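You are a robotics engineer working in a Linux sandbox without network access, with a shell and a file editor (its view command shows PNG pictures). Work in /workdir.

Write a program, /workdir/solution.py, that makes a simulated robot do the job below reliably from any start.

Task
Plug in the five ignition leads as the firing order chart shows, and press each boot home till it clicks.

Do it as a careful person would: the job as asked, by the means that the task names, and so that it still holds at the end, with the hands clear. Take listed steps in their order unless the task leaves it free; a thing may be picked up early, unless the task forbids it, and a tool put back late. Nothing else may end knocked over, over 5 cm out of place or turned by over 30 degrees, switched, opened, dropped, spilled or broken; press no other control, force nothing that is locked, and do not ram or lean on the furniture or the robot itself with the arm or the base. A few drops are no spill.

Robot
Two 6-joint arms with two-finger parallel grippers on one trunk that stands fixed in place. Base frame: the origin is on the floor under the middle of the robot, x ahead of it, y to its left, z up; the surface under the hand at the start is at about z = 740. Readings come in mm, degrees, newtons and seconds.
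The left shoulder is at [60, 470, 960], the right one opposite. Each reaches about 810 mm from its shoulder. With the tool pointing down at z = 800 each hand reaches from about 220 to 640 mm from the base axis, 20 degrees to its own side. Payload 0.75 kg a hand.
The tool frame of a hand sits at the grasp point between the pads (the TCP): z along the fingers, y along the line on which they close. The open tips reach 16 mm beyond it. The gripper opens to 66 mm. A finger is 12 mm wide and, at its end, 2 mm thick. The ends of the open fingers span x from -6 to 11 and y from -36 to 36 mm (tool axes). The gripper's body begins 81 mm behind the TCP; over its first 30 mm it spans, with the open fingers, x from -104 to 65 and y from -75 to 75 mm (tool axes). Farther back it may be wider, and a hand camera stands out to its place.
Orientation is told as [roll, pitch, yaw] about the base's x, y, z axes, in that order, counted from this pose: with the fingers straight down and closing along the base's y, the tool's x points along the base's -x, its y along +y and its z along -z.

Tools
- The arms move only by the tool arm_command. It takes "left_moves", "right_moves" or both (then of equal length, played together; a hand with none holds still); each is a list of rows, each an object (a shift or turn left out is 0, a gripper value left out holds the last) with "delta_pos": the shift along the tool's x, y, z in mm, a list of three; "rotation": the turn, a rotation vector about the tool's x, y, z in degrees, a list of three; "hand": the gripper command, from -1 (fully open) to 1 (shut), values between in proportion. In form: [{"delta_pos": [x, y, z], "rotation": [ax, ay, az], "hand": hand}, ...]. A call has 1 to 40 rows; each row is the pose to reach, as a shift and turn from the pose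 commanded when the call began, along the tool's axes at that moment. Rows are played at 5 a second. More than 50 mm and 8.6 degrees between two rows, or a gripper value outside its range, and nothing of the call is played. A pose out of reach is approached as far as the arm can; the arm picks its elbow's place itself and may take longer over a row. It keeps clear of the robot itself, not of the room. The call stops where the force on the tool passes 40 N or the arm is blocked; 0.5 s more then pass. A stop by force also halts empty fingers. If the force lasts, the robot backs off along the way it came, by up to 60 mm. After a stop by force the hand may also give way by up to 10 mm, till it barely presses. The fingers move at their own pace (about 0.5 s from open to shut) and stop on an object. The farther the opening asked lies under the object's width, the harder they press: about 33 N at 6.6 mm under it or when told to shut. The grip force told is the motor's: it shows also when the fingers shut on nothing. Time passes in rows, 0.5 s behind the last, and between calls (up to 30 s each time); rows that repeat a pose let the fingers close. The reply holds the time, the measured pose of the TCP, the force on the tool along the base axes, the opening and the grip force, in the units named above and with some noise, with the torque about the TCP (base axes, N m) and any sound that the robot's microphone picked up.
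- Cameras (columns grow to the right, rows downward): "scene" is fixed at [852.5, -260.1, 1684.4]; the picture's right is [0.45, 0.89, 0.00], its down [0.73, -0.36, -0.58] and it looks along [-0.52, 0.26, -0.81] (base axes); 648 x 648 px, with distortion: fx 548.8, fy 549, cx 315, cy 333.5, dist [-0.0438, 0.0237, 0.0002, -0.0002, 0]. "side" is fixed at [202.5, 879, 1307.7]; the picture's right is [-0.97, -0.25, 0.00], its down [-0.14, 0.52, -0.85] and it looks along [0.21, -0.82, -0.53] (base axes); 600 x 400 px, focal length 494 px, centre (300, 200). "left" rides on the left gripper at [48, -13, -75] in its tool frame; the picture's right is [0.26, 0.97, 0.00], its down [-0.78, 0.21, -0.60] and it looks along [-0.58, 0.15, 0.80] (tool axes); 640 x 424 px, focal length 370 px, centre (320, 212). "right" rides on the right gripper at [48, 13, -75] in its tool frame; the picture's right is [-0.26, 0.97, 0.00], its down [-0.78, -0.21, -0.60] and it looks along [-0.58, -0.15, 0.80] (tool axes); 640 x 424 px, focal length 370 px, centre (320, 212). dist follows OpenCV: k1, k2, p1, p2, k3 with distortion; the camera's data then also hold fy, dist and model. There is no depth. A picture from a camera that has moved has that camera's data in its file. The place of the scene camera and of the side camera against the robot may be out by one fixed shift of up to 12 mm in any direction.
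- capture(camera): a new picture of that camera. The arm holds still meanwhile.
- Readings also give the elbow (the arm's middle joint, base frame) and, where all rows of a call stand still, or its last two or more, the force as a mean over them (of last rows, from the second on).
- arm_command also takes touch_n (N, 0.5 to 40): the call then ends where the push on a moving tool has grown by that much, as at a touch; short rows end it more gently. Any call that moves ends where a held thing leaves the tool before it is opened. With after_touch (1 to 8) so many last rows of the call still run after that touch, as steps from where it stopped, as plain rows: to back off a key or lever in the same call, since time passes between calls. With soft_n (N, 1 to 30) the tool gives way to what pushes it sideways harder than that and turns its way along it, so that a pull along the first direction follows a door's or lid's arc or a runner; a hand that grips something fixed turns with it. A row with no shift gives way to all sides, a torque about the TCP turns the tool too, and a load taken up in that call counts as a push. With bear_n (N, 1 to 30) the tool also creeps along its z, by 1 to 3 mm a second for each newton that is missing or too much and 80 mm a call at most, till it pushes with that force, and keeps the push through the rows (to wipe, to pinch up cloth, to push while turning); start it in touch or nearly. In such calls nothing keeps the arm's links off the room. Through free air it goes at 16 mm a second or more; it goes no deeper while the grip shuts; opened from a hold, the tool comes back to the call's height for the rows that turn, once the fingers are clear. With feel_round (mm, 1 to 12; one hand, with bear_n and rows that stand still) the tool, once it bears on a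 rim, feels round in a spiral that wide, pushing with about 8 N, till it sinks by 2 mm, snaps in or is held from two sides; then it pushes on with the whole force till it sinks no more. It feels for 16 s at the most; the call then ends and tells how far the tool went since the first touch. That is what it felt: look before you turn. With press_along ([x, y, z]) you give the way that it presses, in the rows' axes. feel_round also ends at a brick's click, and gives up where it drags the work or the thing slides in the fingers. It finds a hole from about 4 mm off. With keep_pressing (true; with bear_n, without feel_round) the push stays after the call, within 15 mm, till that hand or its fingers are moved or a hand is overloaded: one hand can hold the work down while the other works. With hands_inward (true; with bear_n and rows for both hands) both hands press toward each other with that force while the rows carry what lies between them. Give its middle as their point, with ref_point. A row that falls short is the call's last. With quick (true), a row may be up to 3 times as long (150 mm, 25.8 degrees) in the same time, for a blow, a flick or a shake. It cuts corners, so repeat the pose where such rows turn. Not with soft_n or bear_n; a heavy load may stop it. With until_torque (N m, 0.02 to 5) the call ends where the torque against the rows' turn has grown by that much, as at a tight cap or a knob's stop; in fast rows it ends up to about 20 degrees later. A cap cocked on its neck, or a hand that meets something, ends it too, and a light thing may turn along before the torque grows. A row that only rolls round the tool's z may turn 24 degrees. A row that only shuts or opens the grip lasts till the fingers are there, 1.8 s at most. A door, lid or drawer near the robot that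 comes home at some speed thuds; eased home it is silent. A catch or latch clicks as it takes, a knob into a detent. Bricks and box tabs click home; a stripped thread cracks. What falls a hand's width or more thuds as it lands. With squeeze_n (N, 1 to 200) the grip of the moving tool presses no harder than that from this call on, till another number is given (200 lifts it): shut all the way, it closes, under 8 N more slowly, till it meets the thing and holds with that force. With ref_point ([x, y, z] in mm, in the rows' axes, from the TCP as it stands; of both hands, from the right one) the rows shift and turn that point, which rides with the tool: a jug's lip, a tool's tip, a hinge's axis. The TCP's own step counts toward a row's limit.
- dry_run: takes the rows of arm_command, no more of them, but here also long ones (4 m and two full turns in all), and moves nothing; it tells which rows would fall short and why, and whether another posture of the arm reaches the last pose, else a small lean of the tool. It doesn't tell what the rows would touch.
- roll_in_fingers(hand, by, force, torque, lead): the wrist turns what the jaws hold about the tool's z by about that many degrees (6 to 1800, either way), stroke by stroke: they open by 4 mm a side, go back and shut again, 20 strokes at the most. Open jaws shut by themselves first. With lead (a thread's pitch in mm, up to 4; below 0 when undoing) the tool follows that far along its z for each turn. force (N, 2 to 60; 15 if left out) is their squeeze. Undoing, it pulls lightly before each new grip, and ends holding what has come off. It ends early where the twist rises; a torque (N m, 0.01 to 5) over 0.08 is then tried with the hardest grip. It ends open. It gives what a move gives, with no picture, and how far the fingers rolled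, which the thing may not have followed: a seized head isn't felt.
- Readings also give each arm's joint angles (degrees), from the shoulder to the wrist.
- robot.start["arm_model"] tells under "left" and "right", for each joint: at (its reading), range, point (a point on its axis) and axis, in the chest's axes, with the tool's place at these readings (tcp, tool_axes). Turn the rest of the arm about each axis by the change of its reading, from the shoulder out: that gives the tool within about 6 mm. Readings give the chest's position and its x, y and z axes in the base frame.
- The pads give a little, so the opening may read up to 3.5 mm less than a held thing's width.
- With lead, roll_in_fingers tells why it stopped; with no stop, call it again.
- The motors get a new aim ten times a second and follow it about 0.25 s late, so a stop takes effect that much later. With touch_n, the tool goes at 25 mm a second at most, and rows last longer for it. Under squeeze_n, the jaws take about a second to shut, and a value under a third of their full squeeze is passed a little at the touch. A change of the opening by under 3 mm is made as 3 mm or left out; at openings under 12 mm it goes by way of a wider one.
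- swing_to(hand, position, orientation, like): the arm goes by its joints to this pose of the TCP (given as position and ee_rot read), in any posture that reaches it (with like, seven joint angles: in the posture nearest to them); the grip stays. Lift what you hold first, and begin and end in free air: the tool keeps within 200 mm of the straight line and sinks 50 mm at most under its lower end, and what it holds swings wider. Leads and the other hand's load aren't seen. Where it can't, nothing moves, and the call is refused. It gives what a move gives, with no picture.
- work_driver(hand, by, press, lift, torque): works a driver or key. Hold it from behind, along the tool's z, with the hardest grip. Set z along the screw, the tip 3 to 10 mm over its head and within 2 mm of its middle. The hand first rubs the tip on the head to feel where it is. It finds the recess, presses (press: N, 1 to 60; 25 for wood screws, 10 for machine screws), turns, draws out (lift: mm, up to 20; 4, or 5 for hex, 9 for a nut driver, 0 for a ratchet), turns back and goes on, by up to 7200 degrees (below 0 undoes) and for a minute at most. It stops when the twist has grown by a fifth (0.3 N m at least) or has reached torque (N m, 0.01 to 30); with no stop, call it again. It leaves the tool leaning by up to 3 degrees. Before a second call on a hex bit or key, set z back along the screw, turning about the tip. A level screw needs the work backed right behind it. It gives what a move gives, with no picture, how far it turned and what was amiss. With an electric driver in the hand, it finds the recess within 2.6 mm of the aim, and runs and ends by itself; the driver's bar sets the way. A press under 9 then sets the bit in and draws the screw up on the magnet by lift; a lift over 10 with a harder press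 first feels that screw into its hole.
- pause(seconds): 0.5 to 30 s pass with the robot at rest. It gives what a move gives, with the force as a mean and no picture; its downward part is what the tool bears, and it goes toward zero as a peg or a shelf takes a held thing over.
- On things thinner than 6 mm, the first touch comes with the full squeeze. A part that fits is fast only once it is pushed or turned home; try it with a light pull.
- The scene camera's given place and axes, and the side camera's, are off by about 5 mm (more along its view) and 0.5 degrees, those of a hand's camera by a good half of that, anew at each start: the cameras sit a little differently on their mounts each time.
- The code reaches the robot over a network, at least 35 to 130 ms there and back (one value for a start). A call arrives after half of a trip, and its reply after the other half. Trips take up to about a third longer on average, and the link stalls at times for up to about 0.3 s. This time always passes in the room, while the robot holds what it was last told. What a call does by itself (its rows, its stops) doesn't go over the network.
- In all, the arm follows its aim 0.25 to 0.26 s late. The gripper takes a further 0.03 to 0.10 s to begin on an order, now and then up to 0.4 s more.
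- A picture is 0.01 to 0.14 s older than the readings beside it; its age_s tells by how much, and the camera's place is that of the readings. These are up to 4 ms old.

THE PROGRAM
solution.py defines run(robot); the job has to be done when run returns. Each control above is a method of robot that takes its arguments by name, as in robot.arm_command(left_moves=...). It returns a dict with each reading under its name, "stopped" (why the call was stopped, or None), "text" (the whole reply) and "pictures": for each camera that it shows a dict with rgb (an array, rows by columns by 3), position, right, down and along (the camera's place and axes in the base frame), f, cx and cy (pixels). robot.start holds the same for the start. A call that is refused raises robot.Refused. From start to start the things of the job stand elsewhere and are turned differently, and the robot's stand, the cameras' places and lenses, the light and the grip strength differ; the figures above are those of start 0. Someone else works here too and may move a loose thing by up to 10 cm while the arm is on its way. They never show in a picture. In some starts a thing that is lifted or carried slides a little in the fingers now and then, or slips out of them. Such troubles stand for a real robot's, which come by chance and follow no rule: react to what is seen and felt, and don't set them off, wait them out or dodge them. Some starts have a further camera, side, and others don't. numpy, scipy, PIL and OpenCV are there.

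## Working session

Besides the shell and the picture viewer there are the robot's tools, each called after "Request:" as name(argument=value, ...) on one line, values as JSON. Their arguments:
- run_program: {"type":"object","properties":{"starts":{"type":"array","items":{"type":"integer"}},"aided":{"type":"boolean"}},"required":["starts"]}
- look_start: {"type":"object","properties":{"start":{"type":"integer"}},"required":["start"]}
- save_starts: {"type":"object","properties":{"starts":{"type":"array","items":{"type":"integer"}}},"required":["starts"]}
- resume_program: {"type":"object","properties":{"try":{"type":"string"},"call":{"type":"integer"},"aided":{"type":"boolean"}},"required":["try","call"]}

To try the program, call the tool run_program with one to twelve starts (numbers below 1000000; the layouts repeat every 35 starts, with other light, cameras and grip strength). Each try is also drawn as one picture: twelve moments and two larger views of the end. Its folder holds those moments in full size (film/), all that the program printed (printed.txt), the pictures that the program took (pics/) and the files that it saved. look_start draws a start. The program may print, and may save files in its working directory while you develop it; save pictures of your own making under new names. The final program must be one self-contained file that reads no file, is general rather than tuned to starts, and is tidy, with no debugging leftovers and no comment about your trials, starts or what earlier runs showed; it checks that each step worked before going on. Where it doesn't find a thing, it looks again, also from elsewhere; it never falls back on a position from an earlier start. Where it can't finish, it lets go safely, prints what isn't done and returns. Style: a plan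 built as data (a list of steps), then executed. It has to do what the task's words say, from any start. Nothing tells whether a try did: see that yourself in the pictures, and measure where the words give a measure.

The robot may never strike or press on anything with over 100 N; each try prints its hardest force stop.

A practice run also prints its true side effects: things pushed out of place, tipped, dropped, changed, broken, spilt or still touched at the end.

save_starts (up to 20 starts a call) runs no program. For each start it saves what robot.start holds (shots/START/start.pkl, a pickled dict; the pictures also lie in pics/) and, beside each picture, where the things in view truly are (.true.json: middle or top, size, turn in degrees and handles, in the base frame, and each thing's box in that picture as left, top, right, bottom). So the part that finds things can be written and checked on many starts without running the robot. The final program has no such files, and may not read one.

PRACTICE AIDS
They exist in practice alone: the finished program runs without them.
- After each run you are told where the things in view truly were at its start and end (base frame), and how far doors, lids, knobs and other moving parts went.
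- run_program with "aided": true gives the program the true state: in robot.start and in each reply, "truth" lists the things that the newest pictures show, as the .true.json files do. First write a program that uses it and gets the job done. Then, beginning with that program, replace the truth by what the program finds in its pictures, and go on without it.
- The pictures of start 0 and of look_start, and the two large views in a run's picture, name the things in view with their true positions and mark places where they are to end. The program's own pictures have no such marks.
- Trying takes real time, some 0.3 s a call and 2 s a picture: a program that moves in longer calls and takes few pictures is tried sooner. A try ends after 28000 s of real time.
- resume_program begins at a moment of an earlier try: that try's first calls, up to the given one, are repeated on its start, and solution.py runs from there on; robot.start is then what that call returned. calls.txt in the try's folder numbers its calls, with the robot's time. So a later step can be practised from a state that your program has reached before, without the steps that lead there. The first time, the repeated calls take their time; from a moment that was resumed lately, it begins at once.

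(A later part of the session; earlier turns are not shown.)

```bash
cd /workdir; cat src/c_*.py
```

```text
# ------------------------------------------------------------------ pictures

def given_pose(picture):
    return pose(squared_up(np.c_[picture["right"], picture["down"], picture["along"]]), picture["position"])


class View:
    """A picture, with its camera's pose in the engine's frame."""

    def __init__(self, picture, camera, tan=None):
        self.pose, self.tan = camera, tan
        self.rgb = np.ascontiguousarray(picture["rgb"])
        self.focal = np.array([picture["f"], picture.get("fy", picture["f"])])
        self.centre = np.array([picture["cx"], picture["cy"]]) - 0.5
        self.distortion = np.array(picture.get("dist", np.zeros(5)), float)
        self.covered = np.zeros(self.rgb.shape[:2], np.uint8)
        soft = cv2.GaussianBlur(self.rgb.astype(np.float32), (0, 0), 0.7)
        # brightness, redness, yellowness
        self.tones = np.dstack([soft.sum(2) + 60, 4 * (soft[..., 0] - soft[..., 1]), 4 * (soft[..., 1] - soft[..., 2])])

    @property
    def eye(self):
        return self.pose[:3, 3]

    @cached_property
    def hues(self):
        """Red over green, green over blue and brightness, as logarithms."""
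        logs = np.log(cv2.GaussianBlur(self.rgb.astype(np.float32), (0, 0), 0.6) + 8)
        return np.dstack([logs[..., 0] - logs[..., 1], logs[..., 1] - logs[..., 2], logs.mean(2)])

    def table_hues(self):
        """The hues at places where the bare table should show."""
        points = np.mgrid[-140:141:10, -400:301:10, 0:1].reshape(3, -1).T.astype(float)
        points = points[(PLATE.distance(points) > 12) & ~hidden(points, self.eye, ENGINE.solids)]
        pixels = self.project(points)
        return self.sample(pixels, self.hues)[self.shows(pixels)]

    @cached_property
    def colours(self):
        """How red, black and brass each pixel is, judged against the table's tan."""
        red, yellow, light = np.moveaxis(self.hues - self.tan, -1, 0)
        redness = ramp(red, 0.22, 0.45)
        black = np.maximum(ramp(-light, 0.1, 0.35) * ramp(-yellow - red, 0.05, 0.17), ramp(-light, 0.9, 1.3))
        brass = ramp(yellow, 0.08, 0.25)
        return {"red": redness, "brass": brass * (1 - redness), "black": black * (1 - redness) * (1 - brass)}

    def project(self, points, camera=None):
        local = apply(inverse(self.pose if camera is None else camera), points)
        flat = local[..., :2] / np.maximum(local[..., 2:], 1.0)
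        r2 = np.minimum((flat ** 2).sum(-1, keepdims=True), 2.0)
        k1, k2, _, _, k3 = self.distortion
        return flat * (1 + r2 * (k1 + r2 * (k2 + r2 * k3))) * self.focal + self.centre

    def rays(self, pixels):
        bent = flat = (np.asarray(pixels, float) - self.centre) / self.focal
        k1, k2, _, _, k3 = self.distortion
        for _ in range(4):
            r2 = (flat ** 2).sum(-1, keepdims=True)
            flat = bent / (1 + r2 * (k1 + r2 * (k2 + r2 * k3)))
        return unit(np.concatenate([flat, np.ones_like(flat[..., :1])], -1) @ self.pose[:3, :3].T)

    def on_level(self, pixels, z):
        """Where the rays of these pixels meet the level z."""
        rays = self.rays(pixels)
        return self.eye + rays * (z - self.eye[2]) / np.minimum(rays[..., 2:], -1e-3)

    def shows(self, pixels, border=3):
        """Which pixels lie in the picture and are not covered."""
        size = np.array(self.covered.shape[::-1])
        u, v = np.moveaxis(np.clip(np.round(pixels), 0, size - 1).astype(int), -1, 0)
        return ((pixels > border) & (pixels < size - 1 - border)).all(-1) & (self.covered[v, u] == 0)

    def cover(self, points, margin=4):
        """Mark the convex body round these points as standing in the way."""
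        hull = cv2.convexHull(np.clip(self.project(points), -5000, 5000).astype(np.int32))
        cv2.fillConvexPoly(self.covered, hull, 1)
        cv2.polylines(self.covered, [hull], True, 1, 2 * margin)

    def sample(self, pixels, image=None):
        flat = np.asarray(pixels, np.float32).reshape(-1, 2)
        image = self.tones if image is None else image
        padded = np.pad(flat, ((0, -len(flat) % 256), (0, 0))).reshape(-1, 256, 2)
        values = cv2.remap(image, padded, None, cv2.INTER_LINEAR, borderMode=cv2.BORDER_REPLICATE)
        return values.reshape(-1, *image.shape[2:])[:len(flat)].reshape(*np.shape(pixels)[:-1], *image.shape[2:])

    def edge_pixels(self, points, tangents, camera=None):
        """Pixels and normals of model edges; a circle's normals point outward."""
        pixels = self.project(points, camera)
        along = unit(self.project(points + 0.1 * tangents, camera) - pixels)
        return pixels, np.c_[-along[:, 1], along[:, 0]]

    def nearest_edges(self, pixels, normals, reach, strength, colours=None):
        """Seek along each normal for an edge, best one that borders on the given colour: its pixel and trust."""
        steps = np.arange(-reach - 0.5, reach + 0.75, 0.5)
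        lines = pixels[:, None] + steps[:, None] * normals[:, None]
        tones = np.mean([self.sample(lines + k * normals[:, None, ::-1] * [1, -1]) for k in (-1, 0, 1)], axis=0)
        rise, steps = strength(tones[:, 2:] - tones[:, :-2]) / tones[..., :1].mean(1), steps[1:-1]
        peaks = 1.0 * (rise[:, 1:-1] >= rise[:, 2:]) * (rise[:, 1:-1] > rise[:, :-2])
        for colour in set(() if colours is None else colours):
            sides = [self.sample(lines[:, 2:-2] + k * normals[:, None], self.colours[colour]) for k in (-1.5, 1.5)]
            peaks *= np.where(colours[:, None] == colour, 0.3 + 0.7 * ramp(np.maximum(*sides), 0.1, 0.6), 1)
        merit = peaks * np.sqrt(np.maximum(rise[:, 1:-1], 0)) * np.exp(-1.4 * (steps[1:-1] / reach) ** 2)
        each, best = np.arange(len(rise)), merit.argmax(1)
        a, b, c = (rise[each, best + k] for k in range(3))
        offset = steps[best + 1] + 0.25 * np.clip((a - c) / np.minimum(a - 2 * b + c, -1e-9), -1, 1)
        return pixels + offset[:, None] * normals, np.clip((b - 0.012) / 0.05, 0, 1) * peaks[each, best]

    def edge_maps(self, blur):
        """How strongly an edge runs through each pixel, for eight directions of its normal."""
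        gx, gy = (cv2.Sobel(self.tones, -1, *order) / 8 / self.tones[..., :1] for order in ((1, 0), (0, 1)))
        across = [np.minimum(norm(gx * np.float32(np.cos(a)) + gy * np.float32(np.sin(a))) / 0.08, 1)
                  for a in np.arange(8) * np.pi / 8]
        return np.array([cv2.GaussianBlur(across[k] - 0.7 * across[k - 4], (0, 0), blur) * (self.covered == 0)
                         for k in range(8)])


def direction_bins(normals):
    return np.round(np.arctan2(normals[:, 1], normals[:, 0]) * 8 / np.pi).astype(int) % 8


Fit = namedtuple("Fit", "pose information count share")


def fit_engine(view, camera, reaches, stiffness=1.0):
    """The camera pose near the given one at which the engine's edges meet those of the picture."""
    prior, x = np.diag([0.5, 0.5, 0.5, 0.05, 0.05, 0.05]) * stiffness, np.zeros(6)
    for reach in reaches:
        now = camera @ nudge(x)
        points, tangents, dark = ENGINE.outline(now[:3, 3])
        pixels, normals = view.edge_pixels(points, tangents, now)
        seen = view.shows(pixels)
        if seen.sum() < 30:
            return Fit(camera, np.zeros((6, 6)), 0, 0)
        points, normals, dark = points[seen], normals[seen], dark[seen]
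        found, trust = view.nearest_edges(pixels[seen], normals, reach,
                                          lambda g: np.where(dark[:, None], g[..., 0], norm(g)))
        for _ in range(3):
            miss, J = slopes(lambda v: ((view.project(points, camera @ nudge(v)) - found) * normals).sum(1), x)
            weight = trust / (1 + (miss / max(0.6, reach / 4)) ** 2) ** 2
            information = J.T @ (weight[:, None] * J)
            x = x - np.linalg.solve(information + prior, J.T @ (weight * miss) + prior @ x)
    return Fit(camera @ nudge(x), information, weight.sum(), weight.mean())


def seek_engine_from_hand(view):
    """Fit the engine in a picture whose camera pose may be out by centimetres and several degrees."""
    reach, fits = 48, []  # in steps of three pixels
    maps = np.pad(view.edge_maps(2.5)[:, 1::3, 1::3], ((0, 0), (reach, reach), (reach, reach)))
    for shifts in ((0,), (-14, 0, 14), (-42, -28, -14, 0, 14, 28, 42)):
        guesses = []
        for shift in product(shifts, shifts, (-18, 0, 18)):
            place = view.pose @ nudge([0, 0, 0, *shift])
            outline = ENGINE.outline(place[:3, 3])[:2]
            for roll in (-9, -6, -3, 0, 3, 6, 9):
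                camera = place @ nudge([0, 0, roll, 0, 0, 0])
                pixels, normals = view.edge_pixels(*outline, camera)
                seen = ((pixels > 0) & (pixels < 2 * view.centre - 3)).all(1)
                votes = np.zeros((2 * reach + 1,) * 2, np.float32)
                for (u, v), k in zip((pixels[seen] / 3).astype(int), direction_bins(normals[seen])):
                    votes += maps[k, v:v + 2 * reach + 1, u:u + 2 * reach + 1]
                dv, du = np.degrees(np.subtract(np.unravel_index(votes.argmax(), votes.shape), reach) * 2.7 / view.focal)
                guesses.append((votes.max(), camera @ nudge([dv, -du, 0, 0, 0, 0])))
        guesses.sort(key=lambda guess: -guess[0])
        fits += [fit_engine(view, camera, (14, 10, 7, 5, 3, 2, 2)) for _, camera in guesses[:4 + len(shifts)]]
        best = max(fits, key=lambda fit: fit.count)
        if best.share > 0.42:
            break
    return best


def seek_engine_on_table(picture):
    """Search the table in a fixed camera's picture: the engine's pose in the base frame, and the fit."""
    view = View(picture, given_pose(picture))
    maps, best = view.edge_maps(1.2), (-np.inf, None)
    size = np.array(maps.shape[:0:-1])
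    places = np.mgrid[250:600:4, -250:300:4, TABLE_Z:TABLE_Z + 1].reshape(3, -1).T
    for yaw in (0, -4, 4, -8, 8):
        middle = pose(turn(Z * yaw), places.mean(0))
        points, tangents, _ = ENGINE.outline(apply(inverse(middle), view.eye))
        points, tangents = points[::3] @ middle[:3, :3].T, tangents[::3] @ middle[:3, :3].T
        bins = direction_bins(view.edge_pixels(points + middle[:3, 3], tangents)[1])
        votes = np.zeros(len(places))
        for point, k in zip(points, bins):
            u, v = np.clip(np.round(view.project(places + point)), 0, size - 1).astype(int).T
            votes += maps[k, v, u] / len(points)
        if votes.max() > best[0]:
            best = votes.max(), pose(middle[:3, :3], places[votes.argmax()])
    fit = fit_engine(view, inverse(best[1]) @ view.pose, (4, 3, 2, 2))
    return view.pose @ inverse(fit.pose), fit


def fit_boot(view, boot, guess, doubt, reach=3.0):
    """The boot's pose near the guess; doubt tells how far off that may be (turns and shifts, its own axes)."""
    prior, x = np.diag(1 / np.array(doubt, float) ** 2), np.zeros(6)
    widest = np.clip(reach * view.focal[0] / norm(guess[:3, 3] - view.eye), 3, 24)
    for reach in [*np.round(np.geomspace(widest, 2, 3 + int(widest / 5))), 2]:
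        now = guess @ nudge(x)
        points, tangents = boot.outline(apply(inverse(now), view.eye))
        pixels, normals = view.edge_pixels(points, tangents, inverse(now) @ view.pose)
        seen = view.shows(pixels)
        if seen.sum() < 10:
            return Fit(guess, prior, 0, 0)
        points, normals = points[seen], normals[seen]
        colours = np.where(points[:, 2] > 0.1, boot.pin_colour, boot.colour)
        found, trust = view.nearest_edges(pixels[seen], normals, reach, norm, colours)
        for _ in range(3):
            miss, J = slopes(lambda v: ((view.project(apply(guess @ nudge(v), points)) - found) * normals).sum(1), x)
            weight = trust / (1 + (miss / max(0.8, reach / 3)) ** 2) ** 2 * (2 / reach) ** 2
            information = J.T @ (weight[:, None] * J) + prior
            x = x - np.linalg.solve(information, J.T @ (weight * miss) + prior @ x)
    return Fit(guess @ nudge(x), information, weight.sum(), weight.mean())


def likeness(view, boot, places, ways):
    """How well the colours bear out boots that lie at these places and point these ways (0 to 1)."""
    sight = unit(places - view.eye)
    across = unit(np.cross(ways, sight))

    def share(colour, offsets, heights, glints=0):
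        u, h = np.array(list(product(offsets, heights)), float).T
        pixels = view.project(places[:, None] + u[:, None] * across[:, None] + h[:, None] * ways[:, None])
        values = np.where(view.shows(pixels, 0), view.sample(pixels, view.colours[colour]), 0.3)
        return np.sort(values.reshape(-1, len(offsets), len(heights)), axis=1)[:, glints:].mean((1, 2))

    r, p = boot.radius, boot.pin_radius
    body = (share(boot.colour, r * np.array([-0.7, 0.7]), (-3, -10, -18))
            + share(boot.colour, r * np.array([-0.35, 0, 0.35]), (-3, -10, -18), 1)) / 2
    neck = share(boot.colour, (-1.5, 1.5), (-26, -33, -40), 1)
    pin = share(boot.pin_colour, p * np.array([-0.6, 0, 0.6]), (0.45 * boot.pin, 0.8 * boot.pin), 1)
    spills = (share(boot.colour, (-1.35 * r, 1.35 * r), (-4, -16)) + share(boot.colour, (-8, 8), (-36,)),
              share(boot.pin_colour, (-p - 3, p + 3), (0.75 * boot.pin,)) + share(boot.pin_colour, (0,), (boot.pin + 5,)))
    # Much of the background is dark, so black beside a boot tells little against it.
    spill = sum(s * (0.1 if colour == "black" else 0.25) for s, colour in zip(spills, (boot.colour, boot.pin_colour)))
    return body ** 1.5 * np.sqrt(neck * pin) * (1 - spill) ** 1.5 * (np.abs((ways * sight).sum(1)) < 0.9)


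def blobs(view, colour):
    """The middles of the patches of one colour, each with half its width in pixels."""
    mask = (view.colours[colour] > 0.5) & (view.covered == 0)
    width = cv2.GaussianBlur(ndimage.distance_transform_edt(ndimage.binary_closing(mask)), (0, 0), 1)
    rows, columns = np.nonzero((width > 1.2) & (width == ndimage.maximum_filter(width, 7)))
    return zip(np.c_[columns, rows], width[rows, columns])


def directions(spacing, tilts):
    """Unit vectors round the compass at these angles below the level."""
    return np.array([turn(Z * heading) @ turn(Y * tilt) @ X for tilt in tilts
                     for heading in np.arange(0, 360, spacing / max(np.cos(np.radians(tilt)), 0.01))])


LYING, HANGING = directions(6, [0]), directions(12, [42, 54, 66, 78, 90])
ANY_WAY = directions(12, [-40, -20, 0, 20, 40, 60, 78])
DEPTHS = np.geomspace(80, 700, 45)


class Sighting(namedtuple("Sighting", "boot pose score view")):
    @property
    def middle(self):
        return apply(self.pose, -10 * Z)


def crossed(sightings):
    """The frame of a boot from several sightings, each of them unsure of its distance and its slant."""
    sums = np.zeros((2, 3, 4))
    for sighting in sightings:
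        ray, way = sighting.middle - sighting.view.eye, sighting.pose[:3, 2]
        normal = unit(np.cross(ray, way))
        sums[0] += (np.eye(3) - 0.99 * np.outer(ray, ray) / (ray @ ray)) @ np.c_[np.eye(3), sighting.middle] / (ray @ ray)
        sums[1] += (np.outer(normal, normal) + 0.1 * np.eye(3)) @ np.c_[np.eye(3), way] / (ray @ ray)
    middle, way = (np.linalg.solve(rows[:, :3], rows[:, 3]) for rows in sums)
    return boot_pose(middle + 10 * unit(way), way)


def agree(a, b):
    """Whether two sightings from different sides are of the same boot."""
    middle = apply(crossed([a, b]), -10 * Z)
    return (max(angle_between(middle - s.view.eye, s.middle - s.view.eye) for s in (a, b)) < 0.7
            and angle_between(a.pose[:3, 2], b.pose[:3, 2]) < 25)


def trace_cable(sightings):
    """Points along the first stretch of a boot's cable, followed in the pictures that show the boot."""
    boot, frame = sightings[0].boot, crossed(sightings)
    grid = np.moveaxis(np.mgrid[-100:101:2.5, -100:101:2.5, 0:1][..., 0], 0, -1)
    bending = -(norm(grid[35:46, 35:46]) / 12) ** 2
    total, layers = -norm(grid), []
    for length in range(10, 190, 10):
        points, likely = apply(frame, grid + boot.tail - length * Z), 1
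        for view in (sighting.view for sighting in sightings):
            across = 7 * unit(np.cross(frame[:3, 2], frame[:3, 3] - view.eye))
            left, middle, right = (view.sample(view.project(points + side * across), view.colours[boot.colour])
                                   for side in (-1, 0, 1))
            likely = likely * np.where(view.shows(view.project(points)), ramp(middle - (left + right) / 2, -0.1, 0.7), 0.4)
        total = ndimage.grey_dilation(total, structure=bending) + likely
        layers.append((points.reshape(-1, 3), total.ravel()))
    cable = [layers[-1][0][layers[-1][1].argmax()]]
    for points, total in layers[-2::-1]:
        cable.append(points[(total - (norm(points - cable[-1]) / 12) ** 2).argmax()])
    return np.array(cable[::-1])


def sight_boot(view, boot, guess, doubt, reach=3.0):
    """Fit a boot and score it by its colours and edges (0 to 1)."""
    fit = fit_boot(view, boot, guess, doubt, reach)
    colours = likeness(view, boot, fit.pose[None, :3, 3], fit.pose[None, :3, 2])[0]
    return Sighting(boot, fit.pose, colours * ramp(fit.share, 0.2, 0.8), view)


def spot_boots(view, boot, ways, allowed):
    """The boots that point one of these ways and lie at allowed places, best first."""
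    guesses = []
    for colour, radius, height in ((boot.colour, boot.radius, -11), (boot.pin_colour, boot.pin_radius, boot.pin / 2)):
        for pixel, width in blobs(view, colour):
            ray = view.rays(pixel)
            points = view.on_level(pixel[None], boot.radius) if ways is LYING else view.eye + DEPTHS[:, None] * ray
            size = width * ((points - view.eye) @ view.pose[:3, 2]) / view.focal[0] / radius
            points = points[(size > (0.3 if colour == "brass" else 0.6)) & (size < 1.6) & (norm(points - view.eye) < 750)]
            points = points[allowed(points)] if len(points) else points
            if len(points):
                shifts = (-8, -4, 0, 4, 8) if height > 10 else (-4, 0, 4)
                k, w, h = (index.ravel() for index in np.meshgrid(range(len(points)), range(len(ways)), shifts))
                places = points[k] - ways[w] * (height + h)[:, None]
                scores = likeness(view, boot, places, ways[w])
                # One picture tells little about the slant along the line of sight, so keep a guess for each.
                slants = np.round(3 * ways[w] @ ray)
                for best in ((scores * (slants == slant)).argmax() for slant in set(slants)):
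                    if scores[best] > max(0.25, 0.7 * scores.max()):
                        guesses.append(Sighting(boot, boot_pose(places[best], ways[w[best]]), scores[best], view))

    def alike(a, b):
        return norm(unit(a.middle - view.eye) - unit(b.middle - view.eye)) * norm(a.middle - view.eye) < 12

    tried, found = [], []
    doubt = [4, 15, 1, 3, 3, 3] if ways is LYING else [15, 15, 1, 20, 20, 20]
    for guess in sorted(guesses, key=lambda g: -g.score):
        same = [other for other in tried if alike(guess, other)]
        if len(same) < 6 and all(angle_between(guess.pose[:3, 2], other.pose[:3, 2]) > 10 for other in same):
            tried.append(guess)
    for sighting in sorted((sight_boot(view, boot, guess.pose, doubt) for guess in tried), key=lambda s: -s.score):
        if sighting.score > 0.22 and not any(alike(sighting, other) for other in found):
            found.append(sighting)
    return found
```

```bash
cd /workdir; cat src/d_*.py
```

```text
# ---------------------------------------------------------------------- arms

OPEN = 66.0
NO_PUSH = (np.zeros(3), np.zeros(3))  # a point and a force in the tool's frame
# One finger as seen in the tool's frame, with its pad at y = 0.
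FINGER = np.array([(-5, 1, 16), (7.5, 0.7, 16), (7.5, 3, 16), (-5, 3, 16),
                   (-22, 4, -55), (29, 4, -45), (29, 19, -50), (-22, 19, -55)], float)


def fingers(width):
    return [(FINGER + Y * width / 2) * [1, side, 1] for side in (1, -1)]


def block(low, high, spacing=13):
    """Points on the faces of a box."""
    grid = np.stack(np.meshgrid(*[np.linspace(a, b, int((b - a) / spacing) + 2) for a, b in zip(low, high)],
                                indexing="ij"), -1)
    face = np.ones(grid.shape[:3], bool)
    face[1:-1, 1:-1, 1:-1] = False
    return grid[face]


MOTOR = Box((-104, -22, -120), (-55, 22, -84))


@lru_cache(None)
def hand_points(width, side):
    """Points on a hand in its tool frame: fingers, rail, camera, bracket and motor."""
    rings = [finger[:4] * (1 - t) + finger[4:] * t for finger in fingers(width) for t in np.linspace(0, 1.35, 13)]
    rail = 42 + max(width, 20) / 2
    return np.concatenate(rings + [(ring + np.roll(ring, 1, 0)) / 2 for ring in rings] + [
        block((-32, -rail, -111), (32, rail, -81)), block((37, -13 * side - 12, -95), (65, -13 * side + 12, -72)),
        block(*MOTOR), block((-32, -32, -200), (32, 32, -111), 25)])


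def hold_for(angle, bite):
    """A boot's frame in the tool's, held at this angle to the fingers and this far in from their corner."""
    along, out = turn(Y * angle) @ Z, turn(Y * angle) @ -X
    return pose(np.c_[-Y, -out, along], (FINGER[0] @ out - bite) * out + 19.5 * along)


def bite_of(hold):
    return -apply(inverse(hold), FINGER[0])[1]


def squared_hold(hold):
    """The same hold, with the boot's frame rolled to lie square to the fingers."""
    return boot_pose(hold[:3, 3], hold[:3, 2], np.cross(hold[:3, 2], -Y))


class Linkage:
    """An arm's six joints, as the robot describes them."""

    USED = [0, 1, 3, 4, 5, 6]
    MASSES = np.array([0, 0.8, 0.32, 0.41, 0.12, 0.62])  # kg
    GIVE = np.array([0.4, 0.15, 0.17, 0.65, 0.47, 1.0])  # degrees per N m
    FRICTION = np.array([0.29, 0.1, 0.45, 0.13, 0.13, 0.3])  # degrees

    def __init__(self, model, chest):
        self.at, self.range = np.array(model["at"])[self.USED], np.array(model["range"])[self.USED]
        self.points = apply(chest, np.array(model["point"])[self.USED])
        self.axes = unit(np.array(model["axis"])[self.USED]) @ chest[:3, :3].T
        self.home = chest @ pose(squared_up(np.array(model["tool_axes"]).T), model["tcp"])

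    def chain(self, q):
        """The tool's pose and each joint's point and axis."""
        T, points, axes = np.eye(4), np.empty((6, 3)), np.empty((6, 3))
        for k, R in enumerate(turn(self.axes * (q - self.at)[:, None])):
            points[k], axes[k] = apply(T, self.points[k]), T[:3, :3] @ self.axes[k]
            T = T @ pose(R, self.points[k] - R @ self.points[k])
        return T @ self.home, points, axes

    def tool(self, q):
        return self.chain(q)[0]

    def solve(self, goal, q):
        """The joint angles near q that come nearest to the goal, and whether they reach it."""
        for _ in range(30):
            T, points, axes = self.chain(q)
            miss = np.r_[3 * turn_of(goal[:3, :3] @ T[:3, :3].T), goal[:3, 3] - T[:3, 3]]
            if np.abs(miss).max() < 0.02:
                return q, True
            J = np.vstack([3 * axes.T, np.radians(np.cross(axes, T[:3, 3] - points).T)])
            step = np.linalg.solve(J.T @ J + 0.003 * np.eye(6), J.T @ miss)
            q = q + step / max(1, np.abs(step).max() / 15)
        return q, False

    def ease(self, q):
        """Degrees to spare before a joint limit, the stretched elbow or the straight wrist."""
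        return min((q - self.range[:, 0]).min() - 2, (self.range[:, 1] - q).min() - 2, q[2] - 24, q[4] - 9)

    def lead(self, q, way, push):
        """How far the soft joints' commands must lead to bear the arm, move it this way and push so."""
        T, points, axes = self.chain(q)
        middles = np.array([points[0], 0.3 * points[1] + 0.7 * points[2], *(points[2:5] + points[3:]) / 2,
                            apply(T, [-12, 0, -100])])

        def torques(places, forces):
            return np.einsum("jkd,jd->jk", np.cross(places - points[:, None], forces), axes) / 1000

        weight = np.triu(torques(middles, np.outer(self.MASSES, 9.81 * Z))).sum(1)
        pushing = torques(apply(T, push[0])[None], T[:3, :3] @ push[1])[:, 0]
        friction = self.FRICTION + [0, 0.09 * abs(weight[1] + pushing[1]), 0, 0, 0, 0]
        return self.GIVE * (weight + pushing) + way * friction


class Arm:
    """An arm that learns from its views of the engine where its tool truly is."""

    # How far off the joint readings, the camera's mount and the base may be.
    DOUBT = np.array([1.5, 0.6, 0.8, 3, 2, 3] + [0.25] * 3 + [3] * 3 + [0.15, 0.15, 0.5] + [16] * 3)

    def __init__(self, robot, name, base):
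        start = robot.start
        self.robot, self.name, self.side, self.base = robot, name, 1 if name == "left" else -1, base
        self.links = Linkage(start["arm_model"][name], pose(np.array(start["chest axes"]).T, start["chest position"]))
        self.errors, self.sightings, self.tan = np.zeros(18), [], None
        self.opening, self.boot, self.hold, self.other = OPEN, None, None, None
        self.way_out, self.heard = None, ""
        self.trim = np.zeros((2, 6))
        self.read(start)
        self.command, self.in_step = self.told, False
        self.mount = inverse(self.told) @ given_pose(start["pictures"][name])

    # What the readings tell

    def read(self, reply):
        axes = Rotation.from_euler("xyz", reply[self.name + "_ee_rot"], degrees=True).as_matrix() @ DOWN
        self.told = pose(axes, reply[self.name + "_position"])
        self.q = self.links.solve(self.told, np.array(reply[self.name + "_joint angles"])[Linkage.USED])[0]
        self.width = reply[self.name + "_grip_width"]
        self.force = np.array(reply.get(self.name + "_mean force", reply[self.name + "_force"]))

    def call(self, control, **arguments):
        """Use one of the robot's controls and note whether both hands still hold what they held."""
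        arms, trouble = (self, self.other), None
        try:
            reply = getattr(self.robot, control)(**arguments)
            self.heard += str(reply.get("heard") or "")
            for arm in arms:
                arm.read(reply)
            if reply["stopped"] or any("out of reach" in key for key in reply):
                trouble = f"the {self.name} arm was stopped: {reply['stopped'] or 'out of reach'}"
        except self.robot.Refused as refusal:
            trouble = f"the {self.name} arm refused: {refusal}"
        for arm in arms:
            if trouble and (arm is self or arm.name + "_moves" in arguments):
                arm.command, arm.in_step = arm.command_for(arm.q), False
        for arm in arms:
            if arm.boot and arm.width < 2:
                arm.boot, trouble = None, f"the boot slipped out of the {arm.name} hand"
        if trouble:
            raise Trouble(trouble)

    def true_tool(self, q, errors=None):
        errors = self.errors if errors is None else errors
        return nudge(errors[12:]) @ self.base @ self.links.tool(q + errors[:6])

    @property
    def slab(self):
        """The slab that carries the arms; it may overhang the table."""
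        return Box(*apply(nudge(self.errors[12:]) @ self.base, [(-260, -600, 770), (180, 600, 830)]))

    def true_mount(self, errors=None):
        return self.mount @ nudge((self.errors if errors is None else errors)[6:12])

    @property
    def tool(self):
        return self.true_tool(self.q)

    def joints_for(self, goal, q=None):
        """The joint readings at which the tool truly is at the goal, and whether it gets there."""
        goal = inverse(nudge(self.errors[12:]) @ self.base) @ goal
        q, reached = self.links.solve(goal, (self.q if q is None else q) + self.errors[:6])
        return q - self.errors[:6], reached

    def follow(self, poses, q):
        """The least ease and the joint angles along straight moves through the poses; -1 if the arm cannot follow."""
        path = [] if q is None else [q]
        for T, in sweep([[T] for T in poses], 40, 10):
            q, reached = self.joints_for(T, q) if path else (None, False)
            if not reached:
                return -1, []
            path.append(q)
        return min(self.links.ease(q) for q in path), path

    def posture(self, goal):
        """The joint angles at a goal that is come to with the fingers down, or None."""
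        shoulder = apply(self.base, self.links.points[1])
        out = (goal[:3, 3] - shoulder) * [1, 1, 0]
        start = pose(leaning(heading_of(out), 0), shoulder + 380 * unit(out))
        q = self.joints_for(start, np.array([-self.side * heading_of(out), 10, 85, 0, 85, 0]))[0]
        for T, in sweep([[start], [goal]], 150, 15):
            q, reached = self.joints_for(T, q)
        return q if reached and self.links.ease(q) > 0 else None

    def points(self, q, width=None):
        """Points on the hand and the links."""
        T, joints, _ = self.links.chain(q + self.errors[:6])
        ends = joints[[1, 2, 4]]
        spines = [a + np.linspace(0, 1.1, 10)[:, None] * (b - a) for a, b in zip(ends, ends[1:])]
        links = [(spine[:, None] + circle(np.zeros(3), unit(spine[1] - spine[0]), 42, 50)[0]).reshape(-1, 3)
                 for spine in spines]
        hand = apply(T, hand_points(2 * round((self.width if width is None else width) / 2), self.side))
        return apply(nudge(self.errors[12:]) @ self.base, np.concatenate([hand] + links))

    # Looking

    def measure_mount(self):
        """Note where the camera is said to sit on the tool; the arm must be at rest."""
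        self.mount = inverse(self.told) @ given_pose(self.robot.capture(camera=self.name)["pictures"][self.name])

    def look(self):
        picture = self.robot.capture(camera=self.name)["pictures"][self.name]
        self.q = self.links.solve(given_pose(picture) @ inverse(self.mount), self.q)[0]
        view = View(picture, self.tool @ self.true_mount(), self.tan)
        for finger in fingers(self.width):
            view.cover(apply(self.tool, finger), 5 if len(self.sightings) > 3 else 14)
        return view

    def learn(self, fit):
        """Refine the arm's errors by one more sighting of the engine."""
        spread = np.linalg.inv(fit.information / 4 + 1e-4 * np.eye(6)) + np.diag([0.04] * 3 + [0.2] * 3) ** 2
        self.sightings.append((self.q, fit.pose, np.linalg.cholesky(np.linalg.inv(spread)).T))

        def misses(errors):
            mount = self.true_mount(errors)
            return np.concatenate([weight @ gap(camera, self.true_tool(q, errors) @ mount)
                                   for q, camera, weight in self.sightings])

        for _ in range(3):
            miss, J = slopes(misses, self.errors)
            weight = np.repeat(1 / (1 + (miss.reshape(-1, 6) ** 2).sum(1) / 40), 6)
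            self.errors = self.errors - np.linalg.solve(J.T @ (weight[:, None] * J) + np.diag(self.DOUBT ** -2),
                                                        J.T @ (weight * miss) + self.errors / self.DOUBT ** 2)

    def aimed(self, axes, target, distance, pixel_rise=14):
        """The tool pose with these axes whose camera sees the target clear of the fingers."""
        mount = self.true_mount()
        way = axes @ mount[:3, :3] @ turn(X * pixel_rise) @ Z
        return pose(axes, np.asarray(target) - way * distance - axes @ mount[:3, 3])

    # Moving

    def may_reach(self, *goals):
        """Whether the robot itself finds nothing against these poses."""
        commands = [self.command_for(self.posture(goal)) for goal in goals]
        reply = self.robot.dry_run(**{self.name + "_moves": self.rows(commands)})
        return not any("short" in key for key in reply)

    def rows(self, commands):
        return [{"rotation": step[:3].tolist(), "delta_pos": step[3:].tolist(), "hand": 1 - 2 * self.opening / OPEN}
                for step in (gap(self.command, T) for T in commands)]

    def command_for(self, q, way=0, push=NO_PUSH):
        """What to command so that the joints, moving this way (-1 to 1 each), come to q."""
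        trim = self.trim[0] * (1 - way) / 2 + self.trim[1] * (1 + way) / 2
        return self.links.tool(q + self.links.lead(q, way, push) + trim)

    def commands_along(self, poses):
        """The commands that lead through these poses and come to rest at the last."""
        path = [self.q]
        for T in poses:
            path.append(self.joints_for(T, path[-1])[0])
        if len(path) > 3:
            path[-1:] = [path[-1] + share * (path[-2] - path[-1]) for share in (0.4, 0.1, 0)]
        ways = np.clip(np.diff(path, axis=0) / 0.04, -1, 1)
        self.way, self.aim = ways[-1], path[-1]
        commands = [self.command_for(q, way) for q, way in zip(path[1:], ways)]
        return commands + [commands[-1]] * 2 + [self.command_for(path[-1])]

    def play(self, commands):
        play([self], [[T] for T in commands])

    def move(self, *goals, **options):
        move([self], [[T] for T in goals], **options)

    def settle(self, goal, within=0.6, point=(0, 0, 0)):
        """Move to the goal and correct what friction leaves, until this point of the tool is there."""
        for _ in range(6):
            self.move(goal)
            if norm(apply(self.tool, point) - apply(goal, point)) < within:
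                break
            miss = np.clip(self.aim - self.q, -0.4, 0.4)
            self.trim = np.clip(self.trim + 0.8 * miss * [self.way < -0.5, self.way > 0.5], -0.5, 0.5)

    def push(self, goal, point, force):
        """Command a pose close by, and this force at a point of the tool."""
        q = self.joints_for(goal)[0]
        way = np.clip((self.joints_for(shifted(goal, 10 * unit(force)))[0] - q) / 0.3, -1, 1)
        self.play([self.command_for(q, way, (point, goal[:3, :3].T @ force))] * 3)

    def swing(self, q):
        """Go by the joints; afterwards the commanded pose is known exactly."""
        self.command, self.in_step = self.command_for(q), True
        angles = Rotation.from_matrix(self.command[:3, :3] @ DOWN).as_euler("xyz", degrees=True)
        self.call("swing_to", hand=self.name, position=self.command[:3, 3].tolist(), orientation=angles.tolist(),
                  like=np.insert(q, 2, 0).tolist())

    def grip(self, opening):
        self.opening, self.boot = opening, None
        self.play([self.command] * 5)

    def rest(self, seconds=0.5):
        self.call("pause", seconds=seconds)


def play(arms, commands, **options):
    """Play poses that are given in the robot's own terms, one for each arm at a time."""
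    commands = list(sweep([[arm.command for arm in arms], *commands], 49, 8.4))
    for first in range(0, len(commands), 40):
        moves = {}
        for arm, batch in zip(arms, zip(*commands[first:first + 40])):
            moves[arm.name + "_moves"], arm.command = arm.rows(batch), batch[-1]
        arms[0].call("arm_command", **moves, **options)


def move(arms, stations, **options):
    """Move the tools along straight lines through the stations and let them stand at the last."""
    paths = zip(*sweep([[arm.tool for arm in arms], *stations], 33, 6))
    play(arms, zip(*(arm.commands_along(path) for arm, path in zip(arms, paths))), **options)
```

```bash
cd /workdir; cat src/e_*.py; cat src/z_*.py; cat dev/dv.py dev/devsol.py dev/strip.py
```

```text
# --------------------------------------------------------------- finding ways

Lead = namedtuple("Lead", "name boots sockets length")
# A short boot goes in first, since it is the easier one to draw out again.
LEADS = [Lead(f"red lead {n}", (SHORT, LONG), (f"tower {n}", f"well {n}"), 430) for n in WELLS]
LEADS.append(Lead("black lead", (BLACK, BLACK), ("coil", "centre tower"), 275))

# One end of a lead: the hand that plugs it in, with what heading and at what angle to the fingers.
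# A hand that holds its boot askew may have to stop short and take it anew.
End = namedtuple("End", "boot socket arm heading angle stop_short", defaults=[0])
RELEASE = 28  # the opening with which a hand leaves a plugged boot
BITE = 7.5  # how far in from the fingers' corner a boot's axis lies
ANGLES = {LONG.pin: (49, 52), SHORT.pin: (55, 60)}  # between the fingers and a boot, by the length of its pin


def cable_of(lead):
    return cable_between(*zip(lead.boots, (standing(SOCKETS[socket]) for socket in lead.sockets)), lead.length)


@lru_cache(None)
def arch_of(lead):
    """Points that fill the arch of a plugged lead."""
    return np.concatenate([np.linspace(point, [*point[:2], 110], 8) for point in cable_of(lead)])


def least_distance(solids, points):
    return min((solid.distance(points).min(initial=np.inf) for solid in solids), default=np.inf)


def furniture_distance(points, floor=0.0):
    """How near the points come to the engine, the table and the chart that leans back behind the engine."""
    behind = points[np.abs(points[:, 1] + 80) < 330]
    chart = 0.9 * (155 + 0.5 * behind[:, 2] - behind[:, 0]).min(initial=np.inf) if len(behind) else np.inf
    return min(ENGINE.distance(points).min(), points[:, 2].min() - floor, chart)


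def socket_poses(end, hold):
    """The tool's poses short of the socket, over it and with the boot home."""
    home = standing(SOCKETS[end.socket], end.heading) @ inverse(hold)
    back = turn(Z * end.heading) @ -X
    return (shifted(home, Z * (end.boot.pin + 40) + 40 * back), shifted(home, Z * (end.boot.pin + 10)),
            shifted(home, Z * end.stop_short), shifted(home, Z * (25 + end.stop_short) + 45 * back))


class Way:
    """One way for a hand to plug in an end, rated by how much it has to spare (1 is plenty, 0 nothing)."""

    def __init__(self, end, hold):
        self.end, self.spare, self.rooms = end, -1, {}
        arm, poses = end.arm, socket_poses(end, hold)
        ease, path = arm.follow(poses, arm.posture(poses[0]))
        if ease < 0:
            return
        hands = np.concatenate([arm.points(q, RELEASE) for q in path])
        pins = np.linspace(*(apply(T @ hold, end.boot.tip) for T in poses[:2]), 5)
        points, self.hands = np.r_[hands[norm(hands - SOCKETS[end.socket]) > 26], pins], hands[::7]
        self.points = points[(norm(points[:, :2] - [50, -60]) < 240) & (points[:, 2] < 340)]
        self.parts = ease, furniture_distance(points)
        self.spare = min(ease / 14, (furniture_distance(points) - 2) / 9, arm.slab.distance(hands).min() / 20 - 1, 1)

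    def rating(self, leads):
        """The rating once these leads are in."""
        for lead in leads:
            if lead.name not in self.rooms and self.spare > 0:
                solids = [solid for end in zip(lead.boots, lead.sockets) for solid in seated_solids(*end)]
                self.rooms[lead.name] = ((least_distance(solids, self.points) - 2) / 10,
                                         cKDTree(cable_of(lead)).query(self.points)[0].min())
        rooms = [self.rooms[lead.name] for lead in leads if self.spare > 0]
        crowding = sum(0.1 * (1 - ramp(cable, 5, 40)) for _, cable in rooms)
        spare = min([self.spare] + [boots for boots, _ in rooms])
        return spare * (1 - crowding) if spare > 0 else spare


def headings_for(arm):
    return -arm.side * np.arange(-30, 121, 7.5)


def ranked(ways, leads):
    """The ways that work once these leads are in, best first."""
    return sorted((way for way in ways if way.rating(leads) > 0), key=lambda way: -way.rating(leads))


def arrange(arms, leads, done):
    """The order of the leads and the ways of plugging them in that leave the most to spare."""
    ways = {}
    for lead, k, arm in product(leads, (0, 1), arms):
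        boot, socket = lead.boots[k], lead.sockets[k]
        ways[socket, arm] = ranked((Way(End(boot, socket, arm, heading, angle), hold_for(angle, BITE))
                                    for heading in headings_for(arm) for angle in ANGLES[boot.pin]), [])

    @lru_cache(None)
    def apart(a, b):
        return ramp(cKDTree(a.hands).query(b.hands, distance_upper_bound=90)[0].min(), 40, 80)

    @lru_cache(None)
    def best_pair(lead, before):
        leads, best = done + list(before), (np.inf, None)
        for hands in (arms, arms[::-1]):
            for pair in product(*(ranked(ways[choice], leads)[:6] for choice in zip(lead.sockets, hands))):
                cost = sum(1 / way.rating(leads) + 0.002 * abs(way.end.heading + 55 * way.end.arm.side) for way in pair)
                if cost < best[0] and apart(*pair) > 0 and cost / apart(*pair) < best[0]:
                    best = cost / apart(*pair), [way.end for way in pair]
        return best

    def steps(order):
        return [best_pair(lead, frozenset(order[:k])) for k, lead in enumerate(order)]

    order = min(permutations(leads), key=lambda order: sum(cost for cost, _ in steps(order)))
    return [(lead, ends) for lead, (_, ends) in zip(order, steps(order))]


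class Room:
    """What stands in the way of one or both arms. A held lead ends in the other hand, at the anchor, or dangles."""

    VIAS = ((0.1, 0.9), (0.5,), (0, 1), (0, 0.5, 1), (0, 0.5), (0.5, 1), (0,), (1,))
    DANGLING = np.array([(150, 0, 0), (190, 0, -100), (150, 50, -200), (150, -50, -200), (120, 50, -280), (120, -50, -280)])

    def __init__(self, arms, solids, cables, anchor, length):
        self.arms, self.solids, self.anchor, self.length = arms, solids + [arms[0].slab], anchor, length
        self.still = cKDTree(arms[0].other.points(arms[0].other.q))
        self.cables = cKDTree(np.concatenate([[(0, 0, -100)], *cables]))

    def holders(self, qs):
        """The arms that hold a boot, each with its tool's pose."""
        moving = dict(zip(self.arms, qs))
        return [(arm, arm.true_tool(moving.get(arm, arm.q))) for arm in (self.arms[0], self.arms[0].other) if arm.boot]

    def span(self, qs):
        """The slack in a lead that is fast at both ends, and where each hand has the far end (0 is straight ahead)."""
        holders = self.holders(qs)
        ends = [apply(tool @ arm.hold, arm.boot.tail - 30 * Z) for arm, tool in holders]
        ends += [] if self.anchor is None else [self.anchor]
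        if len(ends) < 2:
            return 1000, np.zeros(1)
        bearings = [heading_of(far - near) - facing(tool) for (_, tool), near, far in zip(holders, ends, ends[::-1])]
        return self.length - 85 - norm(ends[0] - ends[1]), wrapped(np.array(bearings))

    def margins(self, qs):
        """Millimetres to spare: from each arm to fixed things and to cables, between the arms, in the held lead."""
        margins, bodies, slack = [], [], self.span(qs)[0]
        for arm, q in zip(self.arms, qs):
            points = arm.points(q)
            if arm.boot:
                points = np.r_[points, apply(arm.true_tool(q) @ arm.hold, [arm.boot.tip, arm.boot.tip / 2])]
            margins += [min(furniture_distance(points), least_distance(self.solids, points[points[:, 2] < 220])) - 20,
                        min(self.cables.query(points, distance_upper_bound=70)[0].min(), 70) - 35]
            bodies.append(points)
        other = self.still if len(bodies) == 1 else cKDTree(bodies[1])
        return np.array(margins + [min(other.query(bodies[0], distance_upper_bound=80)[0].min(), 80) - 45, slack])

    def crowding(self, qs, margins):
        """How likely a cable is brushed, snagged or strained."""
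        cables, holders = margins[1:-2:2], self.holders(qs)
        total = (4 - ramp(cables, -30, 30) - 3 * ramp(cables, -35, -20)).sum() + 1 - ramp(margins[-1], -10, 40)
        if len(holders) == 1 and self.anchor is None and self.arms[0].boot:
            lead = holders[0][1][:3, 3] + self.DANGLING @ turn(Z * facing(holders[0][1])).T
            lead[:, 2] = np.maximum(lead[:, 2], 60)
            total += 2 - 2 * ramp(min(furniture_distance(lead), self.cables.query(lead)[0].min()), 10, 50)
        return total

    def cost(self, stations, least, limit):
        """The cost of moving through the stations; infinite if a margin is too small or the lead winds round a hand."""
        total, qs = 0, [arm.q for arm in self.arms]
        eases, bearings = [min(arm.links.ease(arm.q) - 1, 0) for arm in self.arms], self.span(qs)[1]
        widest = np.maximum(np.abs(bearings) + 5, 145)
        for poses in sweep(stations, 40, 10):
            before, (qs, reached) = qs, zip(*(arm.joints_for(T, q) for arm, T, q in zip(self.arms, poses, qs)))
            if not all(reached) or any(arm.links.ease(q) < ease for arm, q, ease in zip(self.arms, qs, eases)):
                return np.inf
            margins, bearings = self.margins(qs), bearings + wrapped(self.span(qs)[1] - bearings)
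            total += 10 + 0.3 * np.abs(np.subtract(qs, before)).max() + 40 * self.crowding(qs, margins)
            if (margins < least(poses)).any() or (np.abs(bearings) > widest).any() or total > limit:
                return np.inf
        return total

    @staticmethod
    def via(start, goal, share, spread, random):
        """A random pose on the way from start to goal; at either end it lies back along the fingers."""
        if share in (0, 1):
            back = (start, goal)[share] @ nudge([0, 0, 0, 0, 0, -random.uniform(0, 130)])
            return shifted(back, Z * random.uniform(0, 90))
        T = blend(start, goal, share)
        if random.random() < 0.5:
            T = pose(leaning(facing(T) + random.normal(0, 15 * spread), random.uniform(0, 45)), T[:3, 3])
        return shifted(T, random.normal(0, 50 * spread, 3) + Z * random.uniform(0, 160))

    def route(self, goals, random, tries):
        """Stations that lead to the goals through free air, or None."""
        starts, qs = [arm.tool for arm in self.arms], [arm.posture(goal) for arm, goal in zip(self.arms, goals)]
        if any(q is None for q in qs):
            return None
        ends = (starts, self.margins([arm.q for arm in self.arms])), (goals, self.margins(qs))
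        if (ends[1][1] < [-18, -35] * len(qs) + [-20, -25]).any():
            return None

        def least(poses):
            """Margins may be short at either end of the way, but have to grow with the distance from it."""
            bounds = [margins + rate * np.r_[np.repeat([norm((A - B)[:3, 3]) for A, B in zip(poses, end)], 2), 0, 0]
                      for end, margins in ends]
            return np.minimum(np.min(bounds, axis=0) - 4, 0)

        best, lowest, found = None, np.inf, 0
        for k in range(tries):
            rate, shares = 0.2 - 0.2 * ramp(k, 0.4 * tries, 0.8 * tries), self.VIAS[k % len(self.VIAS)] if k else ()
            vias = [[self.via(A, B, share, min(k / 30, 1.5), random) for A, B in zip(starts, goals)] for share in shares]
            cost = self.cost([starts, *vias, goals], least, lowest)
            if cost < lowest:
                best, lowest, found = [*vias, goals], cost, found or k + 1
            if best and (k > found + 25 * len(qs) or lowest < 16 * len([*sweep([starts, goals], 40, 10)])):
                break
        note("route", [arm.name for arm in self.arms], found, k, lowest)
        return best


def note(*words):
    print(*words)
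"""Development helpers: logs, saved views and saved states."""
import sol, rec, pickle, copy, time, traceback, io, sys, os, re
from sol import *
LOG={'n':0,'base':0}
def fmt(x):
    return re.sub(r'np\.float(?:64|32)\(([^)]*)\)',r'\1',re.sub(r'array\((\[[^)]*\])\)',r'\1',re.sub(r'(\d\.\d\d)\d+',r'\1',re.sub(r' +',' ',str(x)))))
def instrument(robot,base=0):
    out=sys.stdout; rec.tolog(); r=rec.Rec(robot); r.n=base; f=open('V.pk','wb'); look=Arm.look; LOG['r']=r; LOG['out']=out
    def look2(a):
        v=look(a); pickle.dump((LOG['n'],a.name,v.rgb,v.pose,a.tool,a.width,a.hold if a.boot else None,a.boot and tuple(a.boot),a.tan,v.focal,v.centre),f); f.flush()
        print(f'v{LOG["n"]}@{r.n}',end=' '); LOG['n']+=1; return v
    Arm.look=look2
    def note(*w):
        if w[0]=='==':
            w+=(f'call {r.n} t={r.last.get("time",0):.0f} cpu={time.process_time():.0f}',)
            if LOG.get('job') and LOG['job'].arms: save(f's{r.n}',LOG['job'],quiet=True)
        print(*[fmt(x) for x in w])
    sol.note=note
    init=Job.__init__
    def init2(s,robot): init(s,robot); LOG['job']=s
    Job.__init__=init2
    return r
class P(pickle.Pickler):
    def persistent_id(s,o): return 'robot' if isinstance(o,rec.Rec) else None
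def save(name,*things,quiet=False):
    os.makedirs('st',exist_ok=True)
    with open('st/'+name+'.st','wb') as f: P(f).dump(things)
    if not quiet: print('saved',name,'call',LOG['r'].n)
def load(path,robot=None):
    class U(pickle.Unpickler):
        def persistent_load(s,i): return robot
    out=U(open(path,'rb')).load(); LOG['job']=out[0]; return out
def views(d):
    out=[]
    with open(d+'/V.pk','rb') as f:
        while True:
            try: out.append(pickle.load(f))
            except Exception: return out
def truth(r,tag=''):
    t=r.capture(camera='scene').get('truth') or []
    print(tag,[(x['name'].split()[0][0]+x['name'].split()[1][0],x['centre'],x.get('tilt')) for x in t if 'boot' in x['name']])
def full(robot):
    robot=instrument(robot)
    try: sol.run(robot)
    except Exception: traceback.print_exc(file=sys.stdout); save('crash',LOG['job'])
def resume(robot,run,call):
    """Go on from a saved step."""
    robot=instrument(robot,call); job,=load(f'/workdir/runs/{run}/st/s{call}.st',robot)
    prep=sol.Job; sol.Job=lambda robot: job; ex=sol.execute
    sol.execute=lambda steps: None if steps[0].topic in('the engine','the left arm','the right arm') or (steps[0].topic=='the order' and job.order) else (setattr(sol,'Job',prep),ex(steps))[1]
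    try: sol.run(robot)
    except Exception: traceback.print_exc(file=sys.stdout); sol.Job=prep; save('crash',job)
import sys; sys.path.insert(0,'/workdir/dev')
from dv import *
def run(robot): full(robot)
"""Build the final program: src without the development notes."""
import ast,glob,re
s=''.join(open(f).read().rstrip('\n')+'\n\n\n' for f in sorted(glob.glob('/workdir/src/[a-y]*.py')))
lines=s.split('\n'); kill=set()
for n in ast.walk(ast.parse(s)):
    if isinstance(n,ast.Expr) and isinstance(n.value,ast.Call) and getattr(n.value.func,'id','')=='note' or \
       isinstance(n,ast.Assign) and getattr(n.targets[0],'attr','')=='parts':
        kill|=set(range(n.lineno-1,n.end_lineno))
s=re.sub(r'\n{4,}','\n\n\n','\n'.join(l for k,l in enumerate(lines) if k not in kill)).rstrip('\n')+'\n'
compile(s,'x','exec'); open('/workdir/dev/final.py','w').write(s); print(len(s.split('\n')),'lines; longest',max(map(len,s.split('\n'))))
```

```bash
cd /workdir; sed -n 225,275p src/f_job.py; cat dev/t17.py; cat dev/rec.py; cat dev/sv.py
```

```text
            found = [(worth * self.merit(end, view, sighting), end, sighting) for sighting in self.spot(view, end.boot, ways)]
            note("survey", end.arm.name, end.boot.pin, [(round(m, 2), round(s.score, 2), s.middle) for m, _, s in found])
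            rated.extend(found)
            rated.sort(key=lambda choice: -choice[0])
            return bool(found)

        places = [(end, place) for places in zip(*(SEARCH[colour][end.arm.name] for end in ends[::-1]))
                  for end, place in zip(ends[::-1], places)]
        for k, (end, place) in enumerate(sorted(places, key=lambda choice: self.empty[colour, choice[1]])):
            view = self.survey(end.arm, place)
            self.empty[colour, place] += view is None or not rate(end, view, LYING, 1)
            views += [(end.arm, view)] if view else []
            if rated[0][0] > max(0.9 - 0.12 * k, 0.15):
                return rated[0][1:]
        for (arm, view), end in product(views, ends):
            rate(end._replace(arm=arm), view, ANY_WAY, 0.8 if end.arm is arm else 0.4)
        if rated[0][1] is None:
            raise Trouble(f"no {colour} boot lies within reach")
        return rated[0][1:]

    def fetch(self, lead, ends):
        """Pick up a lead of this kind; one that only the wrong hand can take is laid down elsewhere first."""
        self.lead = lead
        for _ in range(3):
            end, sighting = self.choose_boot(ends)
            self.failed.append(sighting.middle)
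            self.pick(end, sighting.pose)
            self.failed.pop()
            if any(end.arm is right.arm and end.boot is right.boot for right in ends):
                self.ends[end.arm] = next(right for right in ends if right.arm is end.arm)
                return
            self.let_go(end.arm)
        raise Trouble("the lead does not come to lie handy")

    def pick(self, end, frame):
        """Pick a lead up by this boot."""
        arm, boot, grasp = end.arm, end.boot, Grasp(end.angle, 0, BITE, 34)
        self.park(arm.other)
        for height, within in ((75, 60), (28, 20), (0, 0)):
            grasp = next(self.grasps(end, frame, grasp._replace(bite=BITE)), None)
            if grasp is None:
                raise Trouble("there is no room to take the boot")
            arm.opening = 34 if height == 75 else grasp.opening
            if height == 75 or norm(gap(arm.tool, grasp.tool(frame))[:3]) > 20:
                self.go(arm, [grasp.tool(frame, 75)])
            arm.way_out = grasp.tool(frame, 75)
            if height < 75:
                arm.settle(grasp.tool(frame, height), 1.5 if height or grasp.bite > 5 else 0.7)
            if height:
                view = arm.look()
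                seen = self.spot_again(view, boot, frame, within)
import sys,re; from dv import *; from util import *
ims=[]
for a in sys.argv[1:]:
    run,i,j,b=a.split(','); V=views('/workdir/runs/'+run); boot=eval(b); S=[]
    for k in (int(i),int(j)):
        w=mkview(V[k],5,tan=V[k][8]); w.tan=V[k][8]
        S.append(spot_boots(w,boot,HANGING,lambda p:(np.abs(p[:,0]+120)<70)&(np.abs(p[:,2]-135)<60))[0])
    c=trace_cable(S); fr=crossed(S); print(a,agree(*S),fmt(np.round(c[[5,9,13,17]]-apply(fr,[boot.tail-l*Z for l in (60,100,140,180)]))))
    for s in S:
        im=s.view.rgb.copy()
        for u in s.view.project(c): cv2.circle(im,tuple(np.round(u).astype(int)),3,(0,255,255),1)
        ims.append(cv2.resize(im[:,160:480],None,fx=.7,fy=.7,interpolation=cv2.INTER_AREA))
sheet(ims,6,'a')
"""Development wrapper: records replies, logs to a file, saves and restores state for resumed tries."""
import pickle, os, sys, time, numpy as np
np.set_printoptions(suppress=True,linewidth=220,precision=2)
class Rec:
    def __init__(s,robot):
        s._r=robot; s.start=robot.start; s.Refused=robot.Refused; s.n=0; s.f=open('rec.pk','wb'); s.last=robot.start; s.truth=robot.start.get('truth')
        pickle.dump(('start',{},{k:v for k,v in robot.start.items() if k!='pictures'}),s.f)
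    def __getattr__(s,name):
        def call(**kw):
            s.n+=1
            r=getattr(s._r,name)(**kw); pickle.dump((name,kw,{k:v for k,v in r.items() if k not in('pictures','text')}),s.f); s.f.flush(); s.last=r
            if r.get('truth') is not None: s.truth=r['truth']
            ex={k:v for k,v in r.items() if not k.startswith(('left_','right_','left joints','right joints','chest','text','pictures','time','truth','taken')) and v}
            ex={k:v for k,v in ex.items() if not k.startswith(('stopped in','stops so','all rows','dry'))}
            if ex and name!='dry_run': print(f'  [{s.n} {name}]',str(ex)[:230])
            return r
        return call
def tolog(): sys.stdout=open('log.txt','w',buffering=1)
def load(d):
    out=[]
    with open(d+'/rec.pk','rb') as f:
        while True:
            try: out.append(pickle.load(f))
            except Exception: return out
def save_state(arms,extra=None,name='state.pk'):
    pickle.dump(([dict(a.__dict__,robot=None) for a in arms],extra),open(name,'wb'))
def load_state(path,robot,cls):
    S=pickle.load(open(path,'rb'))
    D,extra=S if isinstance(S,tuple) else (S,None)
    arms=[]
    for d in D:
        a=cls.__new__(cls); a.trim=np.zeros((2,6)); a.__dict__.update(d); a.robot=robot; arms.append(a)
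    return arms,extra
import sys; from dv import *; from util import sheet
d='/workdir/runs/'+sys.argv[1]; V=views(d); k=float(sys.argv[3]) if len(sys.argv)>3 else .7
idx=eval('np.r_['+sys.argv[2]+']')
ims=[]
for i in idx:
    im=cv2.resize(V[i][2],None,fx=k,fy=k,interpolation=cv2.INTER_AREA); cv2.putText(im,str(V[i][0]),(4,18),0,.6,(255,255,0),2); ims.append(im)
sheet(ims,min(len(ims),max(2,int(2.3/k))),'a')
```

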